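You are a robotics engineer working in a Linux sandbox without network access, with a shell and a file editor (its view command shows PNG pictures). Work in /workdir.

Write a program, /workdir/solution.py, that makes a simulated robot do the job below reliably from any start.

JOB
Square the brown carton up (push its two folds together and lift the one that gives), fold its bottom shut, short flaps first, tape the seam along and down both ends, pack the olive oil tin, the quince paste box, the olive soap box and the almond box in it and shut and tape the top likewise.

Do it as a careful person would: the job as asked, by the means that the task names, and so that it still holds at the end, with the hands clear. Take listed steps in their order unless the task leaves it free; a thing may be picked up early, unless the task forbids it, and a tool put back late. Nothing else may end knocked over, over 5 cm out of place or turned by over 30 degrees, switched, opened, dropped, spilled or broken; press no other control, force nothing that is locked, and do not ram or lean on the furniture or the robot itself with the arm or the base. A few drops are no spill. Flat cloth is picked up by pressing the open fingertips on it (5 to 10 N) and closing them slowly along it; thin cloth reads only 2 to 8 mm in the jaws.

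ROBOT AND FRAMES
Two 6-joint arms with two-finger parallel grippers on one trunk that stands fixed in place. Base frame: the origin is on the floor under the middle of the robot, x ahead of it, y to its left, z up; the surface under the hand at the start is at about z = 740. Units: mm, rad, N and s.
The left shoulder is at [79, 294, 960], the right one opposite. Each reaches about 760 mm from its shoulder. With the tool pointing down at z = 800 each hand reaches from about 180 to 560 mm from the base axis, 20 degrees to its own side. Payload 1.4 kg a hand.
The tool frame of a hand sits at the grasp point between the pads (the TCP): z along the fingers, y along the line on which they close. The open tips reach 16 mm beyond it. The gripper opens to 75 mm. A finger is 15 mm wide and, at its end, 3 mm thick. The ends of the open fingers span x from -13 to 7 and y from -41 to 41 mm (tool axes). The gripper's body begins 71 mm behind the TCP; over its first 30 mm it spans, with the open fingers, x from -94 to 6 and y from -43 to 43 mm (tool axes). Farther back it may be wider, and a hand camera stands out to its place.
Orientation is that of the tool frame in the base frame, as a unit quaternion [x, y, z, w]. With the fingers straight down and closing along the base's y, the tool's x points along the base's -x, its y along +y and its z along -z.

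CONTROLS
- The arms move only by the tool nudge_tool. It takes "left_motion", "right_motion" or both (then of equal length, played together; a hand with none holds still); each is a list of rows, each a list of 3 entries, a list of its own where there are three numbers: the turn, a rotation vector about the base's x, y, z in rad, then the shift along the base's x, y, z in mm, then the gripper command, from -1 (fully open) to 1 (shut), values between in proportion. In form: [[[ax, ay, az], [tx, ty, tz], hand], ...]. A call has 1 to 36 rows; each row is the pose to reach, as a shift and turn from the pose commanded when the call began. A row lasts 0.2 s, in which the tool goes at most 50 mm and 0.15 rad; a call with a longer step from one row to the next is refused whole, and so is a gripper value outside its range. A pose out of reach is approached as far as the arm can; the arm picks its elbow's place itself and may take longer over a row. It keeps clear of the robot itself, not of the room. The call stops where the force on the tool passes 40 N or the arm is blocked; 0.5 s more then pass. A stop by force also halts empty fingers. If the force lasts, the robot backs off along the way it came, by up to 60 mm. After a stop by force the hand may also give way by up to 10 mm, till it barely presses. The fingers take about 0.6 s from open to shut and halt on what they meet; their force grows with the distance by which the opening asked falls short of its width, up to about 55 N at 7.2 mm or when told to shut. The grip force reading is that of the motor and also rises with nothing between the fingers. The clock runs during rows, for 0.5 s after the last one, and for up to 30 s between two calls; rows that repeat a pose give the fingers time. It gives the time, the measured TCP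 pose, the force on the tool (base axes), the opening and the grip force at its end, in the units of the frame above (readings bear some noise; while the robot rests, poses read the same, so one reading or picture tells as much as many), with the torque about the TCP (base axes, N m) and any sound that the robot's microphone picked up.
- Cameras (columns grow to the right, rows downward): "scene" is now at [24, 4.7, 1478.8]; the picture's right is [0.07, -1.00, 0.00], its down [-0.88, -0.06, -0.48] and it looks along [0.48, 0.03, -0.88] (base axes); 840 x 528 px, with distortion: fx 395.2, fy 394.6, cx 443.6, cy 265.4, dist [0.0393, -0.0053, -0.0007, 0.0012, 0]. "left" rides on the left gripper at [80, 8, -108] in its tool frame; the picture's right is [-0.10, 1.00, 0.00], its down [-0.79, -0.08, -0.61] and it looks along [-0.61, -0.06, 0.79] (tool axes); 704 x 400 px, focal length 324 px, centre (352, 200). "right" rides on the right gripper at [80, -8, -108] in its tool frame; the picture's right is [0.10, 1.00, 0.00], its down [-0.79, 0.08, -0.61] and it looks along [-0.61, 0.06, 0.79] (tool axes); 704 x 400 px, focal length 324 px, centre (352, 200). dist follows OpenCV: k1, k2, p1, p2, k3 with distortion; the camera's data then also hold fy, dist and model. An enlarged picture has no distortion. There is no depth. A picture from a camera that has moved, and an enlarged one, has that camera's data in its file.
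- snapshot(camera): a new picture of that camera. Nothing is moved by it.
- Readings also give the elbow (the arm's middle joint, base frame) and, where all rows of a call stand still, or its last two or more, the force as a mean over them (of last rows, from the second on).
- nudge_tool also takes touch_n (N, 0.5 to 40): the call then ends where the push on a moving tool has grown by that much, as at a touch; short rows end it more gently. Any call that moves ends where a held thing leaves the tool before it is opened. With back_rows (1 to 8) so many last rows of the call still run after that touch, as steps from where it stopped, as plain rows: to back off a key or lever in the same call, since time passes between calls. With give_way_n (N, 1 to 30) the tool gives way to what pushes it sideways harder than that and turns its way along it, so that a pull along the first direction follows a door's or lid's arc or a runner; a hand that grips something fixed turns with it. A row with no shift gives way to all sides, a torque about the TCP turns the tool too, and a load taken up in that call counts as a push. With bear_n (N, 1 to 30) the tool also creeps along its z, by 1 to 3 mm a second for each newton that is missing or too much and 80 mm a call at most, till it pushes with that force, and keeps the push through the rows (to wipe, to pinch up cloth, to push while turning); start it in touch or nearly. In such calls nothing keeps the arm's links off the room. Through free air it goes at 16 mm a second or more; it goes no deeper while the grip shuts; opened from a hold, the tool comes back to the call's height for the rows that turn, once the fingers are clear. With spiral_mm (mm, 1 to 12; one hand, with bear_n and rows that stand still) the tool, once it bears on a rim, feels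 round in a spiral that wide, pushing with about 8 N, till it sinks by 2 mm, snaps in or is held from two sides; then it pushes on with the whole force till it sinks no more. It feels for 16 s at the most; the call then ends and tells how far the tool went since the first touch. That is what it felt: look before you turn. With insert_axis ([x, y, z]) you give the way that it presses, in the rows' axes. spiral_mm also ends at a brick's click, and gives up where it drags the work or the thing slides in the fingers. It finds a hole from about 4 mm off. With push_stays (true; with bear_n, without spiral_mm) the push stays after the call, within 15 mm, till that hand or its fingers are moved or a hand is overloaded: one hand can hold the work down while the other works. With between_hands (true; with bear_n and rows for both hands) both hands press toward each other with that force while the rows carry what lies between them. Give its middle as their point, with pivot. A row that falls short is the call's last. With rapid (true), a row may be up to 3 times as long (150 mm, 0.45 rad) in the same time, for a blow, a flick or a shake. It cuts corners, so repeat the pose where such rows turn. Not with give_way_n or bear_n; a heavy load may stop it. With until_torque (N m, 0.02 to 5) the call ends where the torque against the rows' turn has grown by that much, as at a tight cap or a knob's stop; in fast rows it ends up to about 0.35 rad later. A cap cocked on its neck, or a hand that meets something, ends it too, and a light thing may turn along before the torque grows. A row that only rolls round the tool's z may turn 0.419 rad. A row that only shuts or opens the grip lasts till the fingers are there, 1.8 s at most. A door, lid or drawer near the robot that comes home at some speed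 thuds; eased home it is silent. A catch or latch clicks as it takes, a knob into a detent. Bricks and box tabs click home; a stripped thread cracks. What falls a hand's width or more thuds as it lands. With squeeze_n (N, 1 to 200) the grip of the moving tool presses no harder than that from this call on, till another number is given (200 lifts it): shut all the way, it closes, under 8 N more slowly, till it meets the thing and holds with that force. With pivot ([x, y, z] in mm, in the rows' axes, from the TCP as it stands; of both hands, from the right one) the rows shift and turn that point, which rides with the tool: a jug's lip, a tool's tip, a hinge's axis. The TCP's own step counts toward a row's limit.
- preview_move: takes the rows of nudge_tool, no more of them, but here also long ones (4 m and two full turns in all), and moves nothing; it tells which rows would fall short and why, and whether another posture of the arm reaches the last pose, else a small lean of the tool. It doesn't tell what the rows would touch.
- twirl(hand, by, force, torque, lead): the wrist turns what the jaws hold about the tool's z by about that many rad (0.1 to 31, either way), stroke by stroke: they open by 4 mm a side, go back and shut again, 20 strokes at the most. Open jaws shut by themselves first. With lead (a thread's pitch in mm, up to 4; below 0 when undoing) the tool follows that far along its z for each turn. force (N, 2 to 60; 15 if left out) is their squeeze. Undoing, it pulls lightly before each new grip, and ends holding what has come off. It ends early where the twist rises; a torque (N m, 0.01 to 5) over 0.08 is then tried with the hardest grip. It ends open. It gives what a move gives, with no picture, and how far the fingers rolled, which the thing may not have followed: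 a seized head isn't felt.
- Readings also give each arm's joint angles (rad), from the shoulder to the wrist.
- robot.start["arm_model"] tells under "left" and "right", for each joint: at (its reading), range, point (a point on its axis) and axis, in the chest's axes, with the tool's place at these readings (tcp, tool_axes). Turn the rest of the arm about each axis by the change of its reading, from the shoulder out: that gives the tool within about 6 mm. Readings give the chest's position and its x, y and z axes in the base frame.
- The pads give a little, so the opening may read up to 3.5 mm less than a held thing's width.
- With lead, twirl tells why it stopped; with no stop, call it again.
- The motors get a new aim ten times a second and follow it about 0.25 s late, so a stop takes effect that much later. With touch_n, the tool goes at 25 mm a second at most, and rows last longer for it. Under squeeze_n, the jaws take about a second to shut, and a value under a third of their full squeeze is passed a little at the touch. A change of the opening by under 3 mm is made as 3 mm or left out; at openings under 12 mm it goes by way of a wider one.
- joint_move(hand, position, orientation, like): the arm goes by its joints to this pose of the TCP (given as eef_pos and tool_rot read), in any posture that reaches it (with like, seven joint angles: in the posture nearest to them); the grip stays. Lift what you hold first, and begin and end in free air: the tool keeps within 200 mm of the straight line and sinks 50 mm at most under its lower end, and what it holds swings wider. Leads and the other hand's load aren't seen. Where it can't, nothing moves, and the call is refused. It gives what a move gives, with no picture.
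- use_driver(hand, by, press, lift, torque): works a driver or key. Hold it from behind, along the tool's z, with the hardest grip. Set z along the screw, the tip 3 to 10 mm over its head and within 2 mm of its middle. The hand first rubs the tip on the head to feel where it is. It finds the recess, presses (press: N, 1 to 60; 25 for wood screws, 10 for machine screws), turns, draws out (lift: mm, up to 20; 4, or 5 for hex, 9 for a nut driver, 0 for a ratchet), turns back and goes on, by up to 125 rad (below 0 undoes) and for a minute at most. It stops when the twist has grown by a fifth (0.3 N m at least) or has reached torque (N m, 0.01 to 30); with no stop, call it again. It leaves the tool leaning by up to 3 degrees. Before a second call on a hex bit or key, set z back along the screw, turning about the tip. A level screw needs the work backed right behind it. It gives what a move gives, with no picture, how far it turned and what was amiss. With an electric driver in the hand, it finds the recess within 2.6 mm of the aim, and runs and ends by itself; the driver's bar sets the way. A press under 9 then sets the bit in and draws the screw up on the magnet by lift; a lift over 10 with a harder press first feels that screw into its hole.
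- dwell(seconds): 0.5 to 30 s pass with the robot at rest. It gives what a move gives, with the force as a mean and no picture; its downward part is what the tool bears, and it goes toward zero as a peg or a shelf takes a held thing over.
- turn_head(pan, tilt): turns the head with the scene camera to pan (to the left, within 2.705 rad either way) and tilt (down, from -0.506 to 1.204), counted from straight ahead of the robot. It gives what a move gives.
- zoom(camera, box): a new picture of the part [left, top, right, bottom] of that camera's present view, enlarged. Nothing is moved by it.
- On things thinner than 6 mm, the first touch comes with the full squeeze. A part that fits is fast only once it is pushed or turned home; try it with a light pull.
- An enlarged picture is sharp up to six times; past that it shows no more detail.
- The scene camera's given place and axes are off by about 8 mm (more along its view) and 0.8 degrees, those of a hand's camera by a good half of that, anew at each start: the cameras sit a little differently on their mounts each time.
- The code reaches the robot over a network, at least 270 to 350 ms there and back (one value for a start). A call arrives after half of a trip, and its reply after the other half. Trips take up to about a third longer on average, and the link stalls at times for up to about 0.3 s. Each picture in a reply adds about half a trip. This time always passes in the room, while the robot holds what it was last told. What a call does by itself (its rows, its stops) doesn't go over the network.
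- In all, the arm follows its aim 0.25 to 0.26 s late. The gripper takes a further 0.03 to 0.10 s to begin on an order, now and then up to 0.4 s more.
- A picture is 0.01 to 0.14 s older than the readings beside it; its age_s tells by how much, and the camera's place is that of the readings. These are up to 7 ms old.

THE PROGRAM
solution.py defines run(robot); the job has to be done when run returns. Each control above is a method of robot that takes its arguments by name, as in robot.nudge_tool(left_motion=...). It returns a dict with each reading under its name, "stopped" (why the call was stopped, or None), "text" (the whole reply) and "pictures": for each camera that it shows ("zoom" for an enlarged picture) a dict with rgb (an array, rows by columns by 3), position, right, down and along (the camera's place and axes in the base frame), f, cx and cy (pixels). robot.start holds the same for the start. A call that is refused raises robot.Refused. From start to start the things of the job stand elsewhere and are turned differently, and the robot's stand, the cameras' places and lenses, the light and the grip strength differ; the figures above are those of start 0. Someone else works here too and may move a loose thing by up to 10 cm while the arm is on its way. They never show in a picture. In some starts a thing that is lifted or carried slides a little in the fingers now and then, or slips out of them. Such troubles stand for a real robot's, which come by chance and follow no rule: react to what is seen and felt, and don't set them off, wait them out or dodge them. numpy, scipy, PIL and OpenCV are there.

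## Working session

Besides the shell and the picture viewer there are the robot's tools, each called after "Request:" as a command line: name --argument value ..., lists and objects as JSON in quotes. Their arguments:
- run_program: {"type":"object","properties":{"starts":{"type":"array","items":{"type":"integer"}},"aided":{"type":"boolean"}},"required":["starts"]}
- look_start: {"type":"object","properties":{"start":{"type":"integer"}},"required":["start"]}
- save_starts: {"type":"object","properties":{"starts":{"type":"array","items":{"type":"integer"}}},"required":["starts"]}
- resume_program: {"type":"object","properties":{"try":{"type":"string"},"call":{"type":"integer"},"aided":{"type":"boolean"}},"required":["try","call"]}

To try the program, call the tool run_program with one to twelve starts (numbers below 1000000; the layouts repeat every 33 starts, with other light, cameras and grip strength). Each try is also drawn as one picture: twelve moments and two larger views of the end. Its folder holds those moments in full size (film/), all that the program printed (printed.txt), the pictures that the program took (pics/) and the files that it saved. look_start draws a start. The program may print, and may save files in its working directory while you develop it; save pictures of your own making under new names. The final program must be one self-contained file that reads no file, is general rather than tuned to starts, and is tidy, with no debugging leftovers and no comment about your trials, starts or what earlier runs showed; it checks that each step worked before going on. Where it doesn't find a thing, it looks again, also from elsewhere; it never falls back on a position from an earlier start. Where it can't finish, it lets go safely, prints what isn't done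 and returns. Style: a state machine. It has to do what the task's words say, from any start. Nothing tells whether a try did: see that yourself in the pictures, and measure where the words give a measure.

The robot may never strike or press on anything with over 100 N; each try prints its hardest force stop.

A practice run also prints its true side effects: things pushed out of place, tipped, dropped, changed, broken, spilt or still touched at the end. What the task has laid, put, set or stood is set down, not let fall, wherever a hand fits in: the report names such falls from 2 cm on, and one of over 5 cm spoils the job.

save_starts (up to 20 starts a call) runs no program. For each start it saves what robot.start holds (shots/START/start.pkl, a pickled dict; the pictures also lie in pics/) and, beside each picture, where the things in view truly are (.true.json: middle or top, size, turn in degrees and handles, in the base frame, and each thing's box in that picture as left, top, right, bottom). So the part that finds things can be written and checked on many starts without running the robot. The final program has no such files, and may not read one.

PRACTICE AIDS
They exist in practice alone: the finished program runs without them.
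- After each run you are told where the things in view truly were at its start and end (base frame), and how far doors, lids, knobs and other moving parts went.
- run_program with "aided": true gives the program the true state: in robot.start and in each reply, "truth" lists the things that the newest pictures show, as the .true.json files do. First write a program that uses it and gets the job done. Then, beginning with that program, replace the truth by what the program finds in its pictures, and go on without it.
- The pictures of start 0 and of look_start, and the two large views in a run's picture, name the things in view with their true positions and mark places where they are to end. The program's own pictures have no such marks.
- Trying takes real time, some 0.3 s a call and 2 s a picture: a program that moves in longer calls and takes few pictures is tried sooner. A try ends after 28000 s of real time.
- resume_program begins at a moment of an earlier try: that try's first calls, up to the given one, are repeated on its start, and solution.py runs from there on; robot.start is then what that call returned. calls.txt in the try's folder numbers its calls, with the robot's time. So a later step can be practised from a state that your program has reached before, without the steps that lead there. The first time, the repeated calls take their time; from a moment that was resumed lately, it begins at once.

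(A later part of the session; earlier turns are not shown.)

View /workdir/runs/145_start60/film.png

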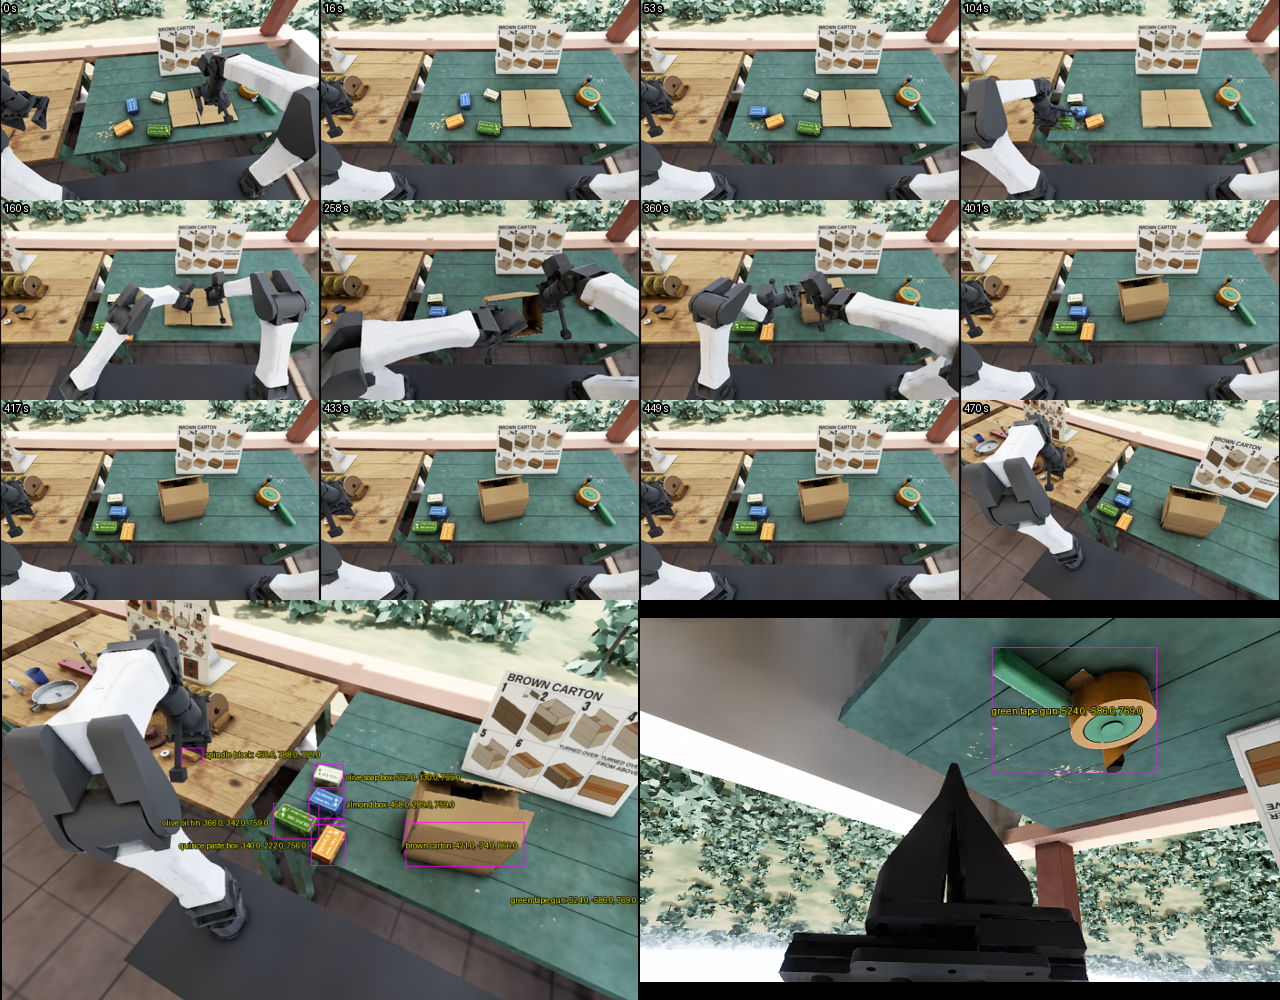

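```bash
cd /workdir; sed -n 140,175p runs/145_start60/calls.txt | cut -c1-200; ls runs/145_start60 runs/145_start60/film; grep -n "class Fold" -A175 src/f_moves.py
```

```text
140 350.8 s nudge_tool
141 356.5 s nudge_tool
142 358.8 s nudge_tool
143 360.3 s nudge_tool
144 361.7 s nudge_tool
145 363.2 s nudge_tool
146 364.7 s nudge_tool
147 366.3 s nudge_tool
148 367.6 s nudge_tool
149 369.3 s nudge_tool
150 370.6 s nudge_tool
151 372.6 s nudge_tool
152 374.6 s nudge_tool
153 376.5 s nudge_tool
154 382.4 s nudge_tool
155 383.5 s joint_move
156 384.6 s joint_move
157 385.0 s zoom
158 385.8 s snapshot
159 387.8 s turn_head
160 388.2 s snapshot
161 390.5 s turn_head
162 390.9 s snapshot
163 393.0 s nudge_tool
164 394.9 s nudge_tool
165 398.6 s nudge_tool
166 400.2 s turn_head
167 400.6 s snapshot
168 401.2 s zoom
169 402.0 s snapshot
170 404.0 s turn_head
171 404.4 s snapshot
172 406.7 s turn_head
173 407.1 s snapshot
174 409.1 s nudge_tool
175 411.0 s nudge_tool
runs/145_start60:
calls.txt
film
film.png
pics
printed.txt
solution.py

runs/145_start60/film:
00_0s.png
01_16s.png
02_53s.png
03_104s.png
04_160s.png
05_258s.png
06_360s.png
07_401s.png
08_417s.png
09_433s.png
10_449s.png
11_470s.png
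425:class Fold:
426-    """A fingertip that folds a flap over. Where the flap lags, it pushes harder and keeps from sliding to the hinge.
427-
428-    The tables give the distance from the hinge, the hand's tilt and heading, and the force, at some angles of the flap.
429-    """
430-
431-    def __init__(self, arms, top, hand, hinge, inward, **tables):
432-        self.arms, self.top, self.hand, self.hinge, self.inward = arms, top, hand, hinge, inward
433-        self.tables, self.further, self.harder = tables, 0.0, 0.0
434-
435-    def value(self, name, angle):
436-        return ramp(angle, *zip(*self.tables[name].items()))
437-
438-    def pose(self, angle, firm=0.0, off=0.0, further=0.0):
439-        radius = self.value('radius', angle) + self.further * firm + further
440-        point, out = on_flap(self.hinge, self.inward, angle, radius, off)
441-        force = Z * ramp(angle, [0, 25, 45, 80], [0, 1.2, 1.2, 0]) - out * (self.value('force', angle) + self.harder)
442-        return self.top.press(self.hand, point, aim(self.value('heading', angle), self.value('tilt', angle)), force * firm)
443-
444-    def felt(self):
445-        """The flap's angle, and the fingertip's distance from the hinge."""
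446-        lever = self.top.local(self.arms.pose(self.hand).tips) - self.hinge
447-        return 94 - bearing((lever @ self.inward, lever[2])), np.hypot(lever @ self.inward, lever[2])
448-
449-    def follows(self, angle):
450-        felt, radius = self.felt()
451-        self.further = np.clip(self.further + 0.7 * (self.value('radius', angle) - radius), -15, 22)
452-        self.harder = min(self.harder + 1.3 * (felt < angle - 8), 6)
453-        return felt >= angle - 8
454-
455-    def check(self, least):
456-        felt, radius = self.felt()
457-        if not (least < felt < 185 and radius > 22):
458-            raise Trouble('the fingertip slid off a flap')
459-
460-
461-def short_fold(arms, top, hand):
462-    inward = -Y * SIDE[hand]
463-    return Fold(arms, top, hand, -112 * inward - 3.5 * Z, inward, radius={90: 56, 150: 46},
464-                heading={0: -90} if hand == 'left' else {0: 55, 90: 65}, tilt={0: 52, 45: 43, 90: 32, 150: 18},
465-                force={15: 6, 50: 5, 90: 4, 150: 6})
466-
467-
468-def near_fold(arms, top):
469-    return Fold(arms, top, 'right', vec(-77, 52, 0), X, radius={0: 55}, heading={0: 0}, tilt={0: 55, 90: 48},
470-                force={0: 0, 15: 10, 35: 10, 65: 8, 90: 9})
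471-
472-
473-def fold_over(arms, folds, angles, brace=None):
474-    """Takes the flaps through some angles, waiting for them at each."""
475-    for angle in angles:
476-        for _ in range(4):
477-            poses = {fold.hand: fold.pose(angle, 1) for fold in folds}
478-            arms.move({**poses, 'left': brace(angle)} if brace else poses, speed=60, hold=1)
479-            if all([fold.follows(angle) for fold in folds]):
480-                break
481-
482-
483-def fold_short(arms, top, start, limits):
484-    """Folds the short flaps in, beyond shut, so that they stay down."""
485-    folds = {hand: short_fold(arms, top, hand) for hand in SIDE}
486-
487-    def path(hand, first, last, firm):
488-        return [folds[hand].pose(min(angle, limits[hand]), firm) for angle in np.linspace(first, last, 6)]
489-
490-    arms.move({hand: fold.pose(start) for hand, fold in folds.items()}, speed=80)
491-    fold_over(arms, folds.values(), range(start + 14, 80, 13))
492-    arms.move({hand: path(hand, 85, 152, 1) for hand in SIDE}, speed=80, hold=15)
493-    for fold in folds.values():
494-        fold.check(85)
495-    arms.move({hand: path(hand, 152, 90, 0) + [folds[hand].pose(70, 0, 70, -26)] for hand in SIDE}, speed=100)
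496-
497-
498-def fold_long(arms, top):
499-    """Rolls the far flap down with the left hand and pushes the near one over with the right, creasing both."""
500-    def brace(angle):
501-        return top.pinch(ramp(angle, [52, 76], [84, 55]), SHUT, ramp(angle, [52, 76], [8, 5]),
502-                         ramp(angle, [0, 15, 20, 65, 90], [0, 10, 10, 5, 0]))
503-
504-    near = near_fold(arms, top)
505-    arms.move({'left': top.pinch(0, 50), 'right': top.prod(-62, 20)}, speed=80, hold=1)
506-    arms.grip({'left': SHUT}, hold=4, squeeze=40)
507-    check_pinched(arms, ['left'])
508-    arms.move({'left': top.pinch(0, SHUT, 7), 'right': top.prod(-62, -12, 2)}, speed=80, hold=1)
509-    arms.move({'left': [top.pinch(angle, SHUT, 7) for angle in np.linspace(12, 84, 7)] + [top.pinch(84, SHUT, 8)]},
510-              speed=80, turn=29, hold=1)
511-    way = [near.pose(0, 0, off, up).moved(top.carton.R @ Y * y) for off, y, up in ((0, -115, 90), (50, -75, 80), (35, -35, 20))]
512-    arms.move({'right': [top.prod(-70, 60), *way, near.pose(0, 0, 25)]}, hold=1)
513-    arms.move({'left': [brace(angle) for angle in (0, 5, 10)], 'right': [near.pose(angle, 1) for angle in (0, 5, 10)]}, speed=60)
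514-    fold_over(arms, [near], (18, 28, 40, 52, 64, 76, 88), brace)
515-    arms.move({'right': near.pose(94, 1)}, hold=10)
516-    near.check(75)
517-    arms.move({'left': top.pinch(46, SHUT, 1), 'right': [near.pose(90), near.pose(60, off=5), near.pose(45, off=55)]}, speed=100)
518-    arms.move({'left': top.pinch(46, 30)}, hold=3, squeeze_n=200)
519-    arms.move({'left': top.pinch(46, 30, back=60)})
520-
521-
522-# ---------------------------------------------------------------------------------------------- taping
523-
524-GUN_GRIP, GUN_GRIP_AXES = vec(187, 38, 5), rot_y(-15) @ rot_z(180)
525-GUN_WEIGHT, GUN_MIDDLE = 4.3, vec(130, 45, 0)
526-
527-
528-class TapeGun:
529-    """The tape gun in the right hand."""
530-
531-    def __init__(self, arms):
532-        self.arms, self.grip = arms, GUN_GRIP
533-
534-    def pose(self, roller, G, force=np.zeros(3), carried=1.0):
535-        pose = Pose(roller + G @ self.grip, G @ GUN_GRIP_AXES)
536-        return loaded('right', pose, (force, roller), (Z * GUN_WEIGHT * carried, roller + G @ GUN_MIDDLE))
537-
538-    def over(self, top, y, z, slope, push=0.0, up=0.0):
539-        """The roller in the plane of the seam, and the handle at a slope."""
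540-        R = top.carton.R
541-        return self.pose(top.at(-2, y, z), R @ rot_x(slope) @ np.roll(np.eye(3), 1, 0), R @ vec(0, push, up))
542-
543-    def felt(self):
544-        """The roller's place and the gun's axes by the arm's readings."""
545-        pose = self.arms.pose('right')
546-        G = pose.R @ GUN_GRIP_AXES.T
547-        return pose.p - G @ self.grip, G
548-
549-    def solids(self):
550-        roller, G = self.felt()
551-        return [roller + points @ G.T for points in (ROLL, BAND)]
552-
553-    def correct(self, roller):
554-        """Takes in where the roller truly is."""
555-        felt, G = self.felt()
556-        self.grip = self.grip - G.T @ (roller - felt)
557-
558-    def at_handle(self, place, up=0.0, twist=None):
559-        """The hand at the handle of the lying gun."""
560-        roller, G = lying_gun(place)
561-        skew, tilt = twist or self.twist(place)
562-        return Pose(roller + G @ self.grip + Z * (up + tilt / 4), rot_z(skew) @ G @ rot_x(tilt) @ GUN_GRIP_AXES)
563-
564-    def twist(self, place):
565-        """By how much the hand must be askew to the handle, and tilted about it, for the arm to get there."""
566-        twists = sorted(product(range(0, 46, 3), range(0, 37, 3)), key=lambda twist: twist[0] + 1.5 * twist[1])
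567-        return next((twist for twist in twists
568-                     if all(margin('right', self.at_handle(place, up, twist)) > 3 for up in (0, 60))), (0, 36))
569-
570-    def over_handle(self, place):
571-        return self.at_handle(place, 80).opened(OPEN - 0.6 * self.twist(place)[1])
572-
573-    def lying(self, place, up, carried=1.0):
574-        pose = self.at_handle(place, up)
575-        return loaded('right', pose, (Z * GUN_WEIGHT * carried, pose.p + lying_gun(place)[1] @ (GUN_MIDDLE - self.grip)))
576-
577-    def take(self, place):
578-        self.arms.move({'right': self.at_handle(place, 30)}, speed=100, hold=1)
579-        self.arms.move({'right': self.at_handle(place).moved(self.arms.lag('right'))}, speed=60, hold=1)
580-        self.arms.grip({'right': SHUT}, hold=4)
581-        self.check()
582-        self.arms.move({'right': self.lying(place, 100)}, speed=100, hold=1)
583-        self.check()
584-
585-    def held(self):
586-        return self.arms.told['right'].gap == SHUT and 17 < self.arms.gap('right') < 34
587-
588-    def check(self):
589-        if not self.held():
590-            raise Trouble('the tape gun is not between the fingers')
591-
592-    def unbend(self):
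593-        """Forgets the corrections, except for how far the handle has slid through the fingers."""
594-        self.grip = GUN_GRIP + X * np.clip(self.grip[0] - GUN_GRIP[0] - 5, 0, 70)
595-
596-    def berth(self, home):
597-        """The place near `home`, swung round the roll as little as need be, at which the arm can lay the gun."""
598-        nearer = home.shifted(0, -min(2 * self.twist(home)[1], 22))
599-        for swing in range(0, 50, 2):
600-            place = nearer.shifted(100, -55, swing).shifted(-100, 55)
```

```bash
cd /workdir; cat src/a_base.py | sed -n 30,352p
```

```text
    return np.array(values, float)


def norm(v):
    return float(np.linalg.norm(v))


def unit(v):
    return np.asarray(v, float) / norm(v)


def sin(angle):
    return np.sin(np.radians(angle))


def cos(angle):
    return np.cos(np.radians(angle))


def bearing(v):
    return float(np.degrees(np.arctan2(v[1], v[0])))


def wrap(angle, period=360):
    return (angle + period / 2) % period - period / 2


def rot_x(angle):
    c, s = cos(angle), sin(angle)
    return np.array([[1, 0, 0], [0, c, -s], [0, s, c]])


def rot_y(angle):
    c, s = cos(angle), sin(angle)
    return np.array([[c, 0, s], [0, 1, 0], [-s, 0, c]])


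def rot_z(angle):
    c, s = cos(angle), sin(angle)
    return np.array([[c, -s, 0], [s, c, 0], [0, 0, 1]])


def rot(axis, angle):
    return Rotation.from_rotvec(unit(axis) * np.radians(angle)).as_matrix()


def rotvec(matrix):
    return Rotation.from_matrix(matrix).as_rotvec()


class Place(NamedTuple):
    """Where the middle of a thing is, seen from above, and how the thing is turned."""
    x: float
    y: float
    yaw: float

    @property
    def xy(self):
        return vec(self.x, self.y)

    @property
    def R(self):
        return rot_z(self.yaw)

    def at(self, x, y, z):
        """The point with these coordinates in the thing's axes; z is the height over the floor."""
        return vec(self.x, self.y, 0) + self.R @ vec(x, y, z)

    def local(self, points):
        return (np.asarray(points) - vec(self.x, self.y, 0)) @ self.R

    def shifted(self, x, y, yaw=0.0):
        return Place(*self.at(x, y, 0)[:2], self.yaw + yaw)

    def toward(self, other, share):
        return Place(*(np.array(self) + (np.array(other) - np.array(self)) * share))

    def near(self, other, mm, degrees):
        return norm(self.xy - other.xy) <= mm and abs(wrap(self.yaw - other.yaw, 180)) <= degrees


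class Pose(NamedTuple):
    """A pose of the tool and the opening of its fingers (None: as it is)."""
    p: np.ndarray
    R: np.ndarray
    gap: float = None

    def moved(self, shift):
        return self._replace(p=self.p + shift)

    def opened(self, gap):
        return self._replace(gap=gap)

    @property
    def tips(self):
        return self.p + self.R[:, 2] * TIP


# ---------------------------------------------------------------------------------------------- the arms

TIP = 16.0
OPEN, SHUT = 75.0, 0.0
DOWN = rot_y(180)
SHOULDER = {hand: vec(60, 300 * side, 960) for hand, side in SIDE.items()}
UPPER_ARM, FOREARM, WRIST = 264.0, np.hypot(245, 60), 74.0
ELBOW_BEND = bearing((245, 60))
HAND = vec(44, 0, 166.3)
JOINT_MIN = np.degrees([-2.583, -1.536, 0.035, -1.536, 0.035, -2.059])
JOINT_MAX = np.degrees([3.019, 2.059, 3.054, 1.536, 3.107, 2.059])
JOINT_STIFFNESS = np.radians([80, 80, 80, 10, 10, 10])  # N m a degree


def forward(hand, q):
    """The tool's pose at these joint angles, and the places of shoulder, elbow and wrist."""
    mirror = -SIDE[hand]
    base = rot_z(mirror * q[0])
    shoulder = SHOULDER[hand] + base @ X * 20
    elbow = shoulder + base @ rot_y(q[1]) @ Z * UPPER_ARM
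    wrist = elbow + base @ rot_y(q[1] + q[2] - ELBOW_BEND) @ Z * FOREARM
    pitched = base @ rot_y(q[1] + q[2] + q[3])
    centre = wrist + pitched @ Z * WRIST
    R = pitched @ rot_x(mirror * (q[4] - 90)) @ rot_z(mirror * q[5])
    return Pose(centre + R @ HAND, R), (shoulder, elbow, wrist, centre)


def inverse(hand, pose):
    """Joint angles for a pose (None if it is too far) and the degrees left to the nearest limit."""
    mirror = -SIDE[hand]
    d = pose.p - pose.R @ HAND - SHOULDER[hand]
    swing = bearing(d)
    M = rot_z(-swing) @ pose.R
    pitch = wrap(bearing((M[2, 2], M[0, 2])) - 123) + 123
    yaw = -np.degrees(np.arcsin(np.clip(M[1, 2], -1, 1)))
    roll = bearing((rot_x(-yaw) @ rot_y(-pitch) @ M)[:, 0])
    out, up = norm(d[:2]) - 20 - WRIST * sin(pitch), d[2] - WRIST * cos(pitch)
    lack = np.hypot(out, up) - UPPER_ARM - FOREARM
    if lack > 0:
        return None, -1 - lack
    bend = np.degrees(np.arccos(max(-1, (out ** 2 + up ** 2 - UPPER_ARM ** 2 - FOREARM ** 2)
                                    / (2 * UPPER_ARM * FOREARM))))
    lift = bearing((up, out)) - bearing((UPPER_ARM + FOREARM * cos(bend), FOREARM * sin(bend)))
    elbow = bend + ELBOW_BEND
    q = vec(mirror * swing, lift, elbow, pitch - lift - elbow, mirror * yaw + 90, mirror * roll)
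    return q, min(np.min(q - JOINT_MIN), np.min(JOINT_MAX - q), bend)


def margin(hand, pose):
    return inverse(hand, pose)[1]


def reachable(hand, pose):
    """The pose itself, or one near it that the arm can take."""
    q, left = inverse(hand, pose)
    if left >= 1.7:
        return pose
    while q is None or q[2] - ELBOW_BEND < 3:
        pose = pose.moved(-2 * unit(pose.p - pose.R @ HAND - SHOULDER[hand]))
        q, left = inverse(hand, pose)
    return forward(hand, np.clip(q, JOINT_MIN + 1.8, JOINT_MAX - 1.8))[0].opened(pose.gap)


def loaded(hand, pose, *loads):
    """The command under which the soft arm rests at the pose while it exerts the loads (force, point)."""
    pose = reachable(hand, pose)
    q = inverse(hand, pose)[0]
    force = sum(f for f, _ in loads)
    moment = sum(np.cross(point - pose.p, f) for f, point in loads)
    torques = []
    for step in np.degrees(np.eye(6) * 1e-5):
        other = forward(hand, q + step)[0]
        torques.append(((other.p - pose.p) @ force + rotvec(other.R @ pose.R.T) @ moment) / 1e-2)
    return forward(hand, q + vec(*torques) / JOINT_STIFFNESS)[0].opened(pose.gap)


def tips_at(point, R, gap=None):
    return Pose(point - R[:, 2] * TIP, R, gap)


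def pressing(hand, point, R, force, gap=None):
    """The command that makes the fingertips push with a force at a point."""
    return loaded(hand, tips_at(point, R, gap), (force, point))


def aim(heading, tilt, lean=0.0):
    """The tool tilted from straight down toward a heading, and leaned sideways."""
    return rot_z(heading) @ rot_x(lean) @ rot_y(-tilt) @ DOWN


def outward(hand, point):
    return bearing(point[:2] - SHOULDER[hand][:2])


def upright(hand, point, R, least=0.0, spare=7.0, bend=0.0):
    """R, tilted away from the shoulder as little as it takes to put the fingertips at a point."""
    axis = -rot_z(outward(hand, point)) @ Y
    for tilt in np.arange(least, 72):
        tilted = rot(axis, tilt) @ R
        q, left = inverse(hand, tips_at(point, tilted))
        if left > spare and q[2] > ELBOW_BEND + bend:
            break
    return tilted


def hull(pose):
    """Points on the outline of a hand."""
    half = (OPEN if pose.gap is None else pose.gap) / 2 + 3
    points = [(-44 + 40 * cos(a), 40 * sin(a), z) for a in range(0, 360, 60) for z in (-110, -170, -210)]
    for s in (-1, 1):
        for t in (0, 0.3, 0.6, 1):
            points += [(-13 - 79 * t, s * (half + 10 * t), 16 - 70 * t), (7, s * (half + 28 * t), 16 - 76 * t)]
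        points += [(x, 43 * s, z) for x in (-94, -44, 6) for z in (-73, -101)]
        points += [(x, 30 * s, z) for x in (65, 100) for z in (-105, -140)]
    return pose.p + np.array(points) @ pose.R.T


class Arms:
    """Moves the hands along waypoints and keeps track of what they were last told."""

    def __init__(self, robot):
        self.robot = robot
        self.reply = robot.start
        self.told = {hand: self.pose(hand) for hand in SIDE}
        self.adrift, self.sounds = set(), set()

    def pose(self, hand):
        return Pose(vec(*self.reply[hand + '_eef_pos']),
                    Rotation.from_quat(self.reply[hand + '_tool_rot']).as_matrix(), self.gap(hand))

    def gap(self, hand):
        return self.reply[hand + '_grip_width']

    def force(self, hand):
        return vec(*self.reply[hand + '_contact_force'])

    def heard(self):
        """The sounds of the tape since this was last asked."""
        sounds, self.sounds = self.sounds, set()
        return sounds

    def lag(self, hand):
        return self.told[hand].p - self.pose(hand).p

    def move(self, paths, speed=150, turn=35, hold=0, **options):
        """Takes each hand through its pose or list of poses, in step, and rests for `hold` rows."""
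        rows = self._rows(paths, min(speed * 0.2, 48), min(turn * 0.2, 8.3), hold)
        while any(rows.values()):
            motions = {hand + '_motion': [self._row(hand, pose) for pose in poses[:36]] for hand, poses in rows.items()}
            try:
                self.reply = self.robot.nudge_tool(**motions, **options)
            except self.robot.Refused as refusal:
                raise Trouble(f'a move was refused: {refusal}')
            self.sounds.update(re.findall(r'\b(?:rip|snap)\b', self.reply['text']))
            short = re.search(r'out of reach.*?row (\d+).*?short by ([\d.]+) mm', self.reply['text'])
            done = int(short[1]) if short else 36
            self.told.update({hand: poses[:done][-1] for hand, poses in rows.items()})
            rows = {hand: poses[done:] for hand, poses in rows.items()}
            if self.reply['stopped']:
                self.told = {hand: self.pose(hand).opened(pose.gap) for hand, pose in self.told.items()}
                self.adrift.update(SIDE)
                raise Trouble(self.reply['stopped'])
            if short:
                self.adrift.update(rows)
                if float(short[2]) > 25:
                    raise Trouble('a pose was out of reach')

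    def _row(self, hand, pose):
        start = self.told[hand]
        return [rotvec(pose.R @ start.R.T).tolist(), (pose.p - start.p).tolist(),
                float(np.clip(1 - 2 * pose.gap / OPEN, -1, 1))]

    def _rows(self, paths, step, turn, hold):
        paths = {hand: [path] if isinstance(path, Pose) else list(path) for hand, path in paths.items()}
        last = {hand: self.told[hand] for hand in paths}
        rows = {hand: [] for hand in paths}
        for k in range(max(map(len, paths.values()))):
            goals = {hand: reachable(hand, path[min(k, len(path) - 1)]) for hand, path in paths.items()}
            turns = {hand: rotvec(goals[hand].R @ last[hand].R.T) for hand in paths}
            count = int(np.ceil(max(0.5, *(norm(goals[hand].p - last[hand].p) / step for hand in paths),
                                    *(np.degrees(norm(v)) / turn for v in turns.values()))))
            for hand, goal in goals.items():
                start = last[hand]
                gap = start.gap if goal.gap is None else goal.gap
                for share in np.arange(1, count + 1) / count:
                    R = Rotation.from_rotvec(turns[hand] * share).as_matrix() @ start.R
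                    rows[hand].append(reachable(hand, Pose(start.p + (goal.p - start.p) * share, R, gap)))
                last[hand] = goal.opened(gap)
        return {hand: poses + poses[-1:] * hold for hand, poses in rows.items()}

    def grip(self, gaps, hold=3, squeeze=200):
        self.move({hand: self.told[hand].opened(gap) for hand, gap in gaps.items()}, hold=hold, squeeze_n=squeeze)

    def anchor(self, hand):
        """Makes the command known again after a stop; the hand must be in free air."""
        if hand in self.adrift:
            pose = self.told[hand]
            self.reply = self.robot.joint_move(hand=hand, position=pose.p.tolist(),
                                               orientation=Rotation.from_matrix(pose.R).as_quat().tolist())
            self.adrift.discard(hand)

    def travel(self, goals, height, speed=200, turn=41, hold=1, **options):
        """Takes the hands to their goals by way of the joints, lifted over `height` (a function of points)."""
        self.move({hand: self._arch(hand, goal, height) for hand, goal in goals.items()}, speed, turn, hold, **options)

    def _arch(self, hand, goal, height, steps=12):
        start = self.told[hand]
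        q0, q1 = (inverse(hand, reachable(hand, pose))[0] for pose in (start, goal))
        gap = start.gap if goal.gap is None else goal.gap
        poses = [forward(hand, q0 + (q1 - q0) * share)[0].opened(gap) for share in np.linspace(0, 1, steps + 1)]
        lifts = vec(*(max(0, np.max(height(points) - points[:, 2])) for points in map(hull, poses)))
        lifts[[0, -1]] = 0
        index = np.arange(steps + 1)
        for k in np.flatnonzero(lifts):
            lifts = np.maximum(lifts, ramp(index, [0, k, steps], [0, lifts[k], 0]))
        return [pose.moved(Z * lift) for pose, lift in zip(poses[1:], lifts[1:])]


def rest_pose(hand, heading):
    """A pose to the side, from which the arm hides nothing of the table."""
    heading *= SIDE[hand]
    return Pose(SHOULDER[hand] + rot_z(heading) @ vec(330, 0, 50), aim(heading, 25), SHUT)


REST = {'left': rest_pose('left', 40), 'right': rest_pose('right', 50)}
```

```bash
cd /workdir; cat src/z_dev.py; cat dev/ftrace.py; cat ft; sleep 100
```

```text
import sys, builtins, pickle, json, io, traceback
np.set_printoptions(suppress=True,precision=1,linewidth=200)
def print(*a):
    with open('log.txt','a') as f: builtins.print(*a,file=f)
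class Spy:
    def __init__(s,robot): s._r=robot; s.start=robot.start; s.Refused=robot.Refused; s.n=0; s.truth={}; s.tag=''; s.t=0; s.job=None; s.all={}
    def __getattr__(s,name):
        f=getattr(s._r,name)
        def call(**k):
            s.n+=1; r=f(**k); s.t=r.get('t',s.t)
            if name in('snapshot','zoom'):
                tr=r.get('truth',[]); tr=tr if isinstance(tr,list) else tr.get('things',[])
                s.truth={t['name']:t for t in tr}; s.all.update(s.truth); j=s.job
                with open('shots.jsonl','a') as o: o.write(json.dumps(dict(n=s.n,tag=s.tag,end=j.end.name,mount=j.eyes.mount.tolist(),white=None if j.eyes.white is None else j.eyes.white.tolist(),truth=s.truth,carton=j.carton and list(map(float,j.carton)),poses={h:[j.arms.pose(h).p.tolist(),j.arms.pose(h).R.tolist()] for h in SIDE}))+'\n')
            elif name!='turn_head':
                ex=[l[:110] if 'reach' not in l else l[:260] for l in r['text'].split('\n') if l and not l.startswith(('stops so','t:','left_','right_','chest','head pan','left joints','right joints'))]
                if ex: print('   >>',s.n,*ex)
            return r
        return call
class P_(pickle.Pickler):
    def persistent_id(s,o):
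        if isinstance(o,Spy): return 'spy'
        if isinstance(o,type) and globals().get(o.__name__) is o and o.__module__==__name__: return o.__name__
        if o is BOTTOM: return 'BOTTOM'
        if o is TOP: return 'TOP'
def true_carton(T):
    f=T.get('brown carton')
    if not f: return None
    p=Place(*f['centre'][:2],wrap(f['yaw']+90)); z=f['centre'][2]
    w=rot_z(p.yaw)@X; p=p._replace(yaw=wrap(p.yaw,180))
    if z<760: return Place(p.x,p.y,wrap(f['yaw']+90)) if abs(f['tilt'])<45 and 'flat' in T else p
    if z>880: return p
    return p.shifted(76.7 if z>840 else -76.7,0)
def flaps(T): return ' '.join(''.join(w[0] for w in n.split()[2:])+f"={t['now']:.0f}" for n,t in sorted(T.items()) if 'now' in t and 'carton' in n)
class Dev(Job):
    same=0
    def step(s,state):
        spy=s.arms.robot; spy.tag=state
        with open(f'state_{spy.n}.pkl','wb') as f: P_(f).dump((state,s.__dict__,spy.all))
        print(f'[{spy.n} t{spy.t:.0f}]',state)
        if STOP and STOP==state+(':'+s.end.name)*(':' in STOP) and spy.n>RESUME[1]: s.rest(); s.eyes.close_up(np.concatenate(placed(s.carton,s.shape))); print('   ',true_carton(spy.truth) and vec(*true_carton(spy.truth)),flaps(spy.truth)); return 'done'
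        s.same=s.same+1 if getattr(s,'prev',0)==(state,len(s.goods)) else 0; s.prev=state,len(s.goods)
        if s.same>(12 if state=='clear' else 5): raise ValueError('loop')
        if s.resumed: state,s.resumed=s.resumed,None; return state
        return super().step(state)
    def let_go(s):
        super().let_go(); s.troubles=getattr(s,'troubles',0)+1
        if s.troubles>=TROUBLES: s.eyes.view(); raise ValueError('troubles')
    def search(s,name,finder,least,around=None):
        def f(v):
            r=finder(v); s.grade=r[0]
            if r[0]<=least: print('    low grade',name,round(r[0],2),r[1] and vec(*r[1]))
            return r
        return super().search(name,f,least,around)
    def cmp(s,name,est,tr,extra='',always=True,per=180):
        if tr is None: print('   ',name,vec(*est),'no truth'); return est
        e=vec(est.x-tr.x,est.y-tr.y,wrap(est.yaw-tr.yaw,per)); bad=norm(e[:2])>8 or abs(e[2])>5
        if always or bad: print('   ',name,vec(*tr).round(),'err',e,f'g{s.grade:.2f}',extra,'BAD'*bool(bad))
        return tr if FIX and (norm(e[:2])>10 or abs(e[2])>8) else est
    def see_flat(s):
        super().see_flat(); t=s.arms.robot.truth.get('brown carton')
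        s.carton=s.cmp('flat',s.carton,t and Place(*t['centre'][:2],t['yaw']).shifted(75,0,90),per=360)
    def see_good(s,g,view=None):
        s.grade=0; super().see_good(g,view); t=s.arms.robot.truth.get(g.name)
        if t: s.goods[g]=s.cmp(g.name,s.goods[g],Place(*t['centre'][:2],t['yaw']),f"tilt{t['tilt']}",False)
    def see_carton(s,*a):
        v=super().see_carton(*a); T=s.arms.robot.truth; s.carton=s.cmp('carton',s.carton,true_carton(T),f"{v if len(v) else ''} t{T.get('brown carton',{}).get('tilt')} {flaps(T)}"); return v
    def on_its_side(s,o):
        v=super().on_its_side(o); T=s.arms.robot.truth; print('    side' if v else '    not side',vec(*s.carton).round(),f'g{s.grade:.2f}',T.get('brown carton',{}).get('centre'),true_carton(T) and vec(*true_carton(T)).round()); return v
    def see_gun(s):
        super().see_gun(); t=s.arms.robot.truth.get('green tape gun')
        s.cmp('gun',s.gun_place.shifted(141,-51,-180),t and Place(*t['centre'][:2],t['yaw']),f"tilt{t and t['tilt']}")
    def shift_good(s,sh):
        print('    shift',sh.good.name,'carry' if sh.carried else 'drag',vec(*s.goods[sh.good]).round(),vec(*sh.goal).round()); super().shift_good(sh)
    def approach(s,*a,**k):
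        r=super().approach(*a,**k)
        if not r: print('    moved!',s.arms.robot.n)
        return r
    def true_roller(s):
        r,G=s.gun.felt(); g=s.arms.robot.truth.get('green tape gun')
        if not g: return None
        psi=bearing(G[:,2])+90; t=rot_z(psi)@X; d=vec(*g['handles'][0])-g['centre']; al=bearing((d@t,d[2]))+8.7
        G2=rot(t,90-g['tilt'])@rot_z(psi-90)@rot_x(al)@np.roll(np.eye(3),1,0); true=vec(*g['centre'])-G2@vec(137,55,0)
        print('    roller off',(true-r)@s.carton.R,'slope',round(al),'tilt',g['tilt']); return true
    def see_roller(s):
        r=super().see_roller(); t=s.true_roller()
        if r is None: print('    no roller')
        elif t is not None:
            e=r-t; ray=unit(t-s.eyes.last.eye); print('    roller err',e@s.carton.R,'across',(e-ray*(e@ray))@s.carton.R)
        return r
def run(robot):
    spy=Spy(robot)
    if RESUME[0]:
        class U(pickle.Unpickler):
            def persistent_load(s,k): return spy if k=='spy' else globals()[k]
        state,d,spy.all=U(open(f'{RESUME[0]}/state_{RESUME[1]}.pkl','rb')).load(); job=Dev.__new__(Dev); job.__dict__={**Job(spy).__dict__,**d}; job.resumed=RESUME[2] or state; job.arms.__dict__.pop('heard',0); job.arms.sounds=set(); job.gun.grip=job.gun.grip if job.gun.held() else GUN_GRIP; spy.n=RESUME[1]
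    else: job=Dev(spy); job.resumed=None
    spy.job=job
    try: job.run()
    except Exception: print(traceback.format_exc()[-(600,60)[isinstance(sys.exc_info()[1],ValueError)]:])
_am=Arms.move
def _m(s,paths,*a,**k):
    try: _am(s,paths,*a,**k)
    finally:
      if s.robot.tag in DT:
        j=s.robot.job; n=s.robot.n; s.robot.snapshot(camera='scene') if SNAP=='scene' else s.robot.zoom(camera='scene',box=j.eyes.box); T=s.robot.truth; c=true_carton(T) or j.carton
        print('  F',n,vec(*c).round(),f"t{T.get('brown carton',{}).get('tilt')}",flaps(T),*[f"{h[0].upper()} {(c.local(s.pose(h).tips)-Z*j.end.hinge).round()} lag{(s.lag(h)@c.R).round()} F{(s.force(h)@c.R).round()} g{s.gap(h)}" for h in SIDE])
Arms.move=_m
DT=('fold_long',); SNAP='zoom'
_ff=Fold.follows
def _f(s,a):
    r=_ff(s,a); print('     ',s.hand,a,vec(*s.felt()).round(),round(s.further),round(s.harder,1)); return r
Fold.follows=_f
DT=('fold_short','fold_long')
#!/bin/bash
for d in /workdir/runs/$1*; do echo "== $(basename $d)"; grep -v -E 'heard|survey' $d/log.txt | tail -${2:-60} | sed 's/  */ /g; s/\. / /g; s/\.\]/]/g; s/\[ /[/g; s/[lrb]w=[0-9]* //g; s/ t90//; s/ g0.0//g' | sed "${3:-s/[lrbf]tf=-*[0-9] //g}" | cut -c1-200; done
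```

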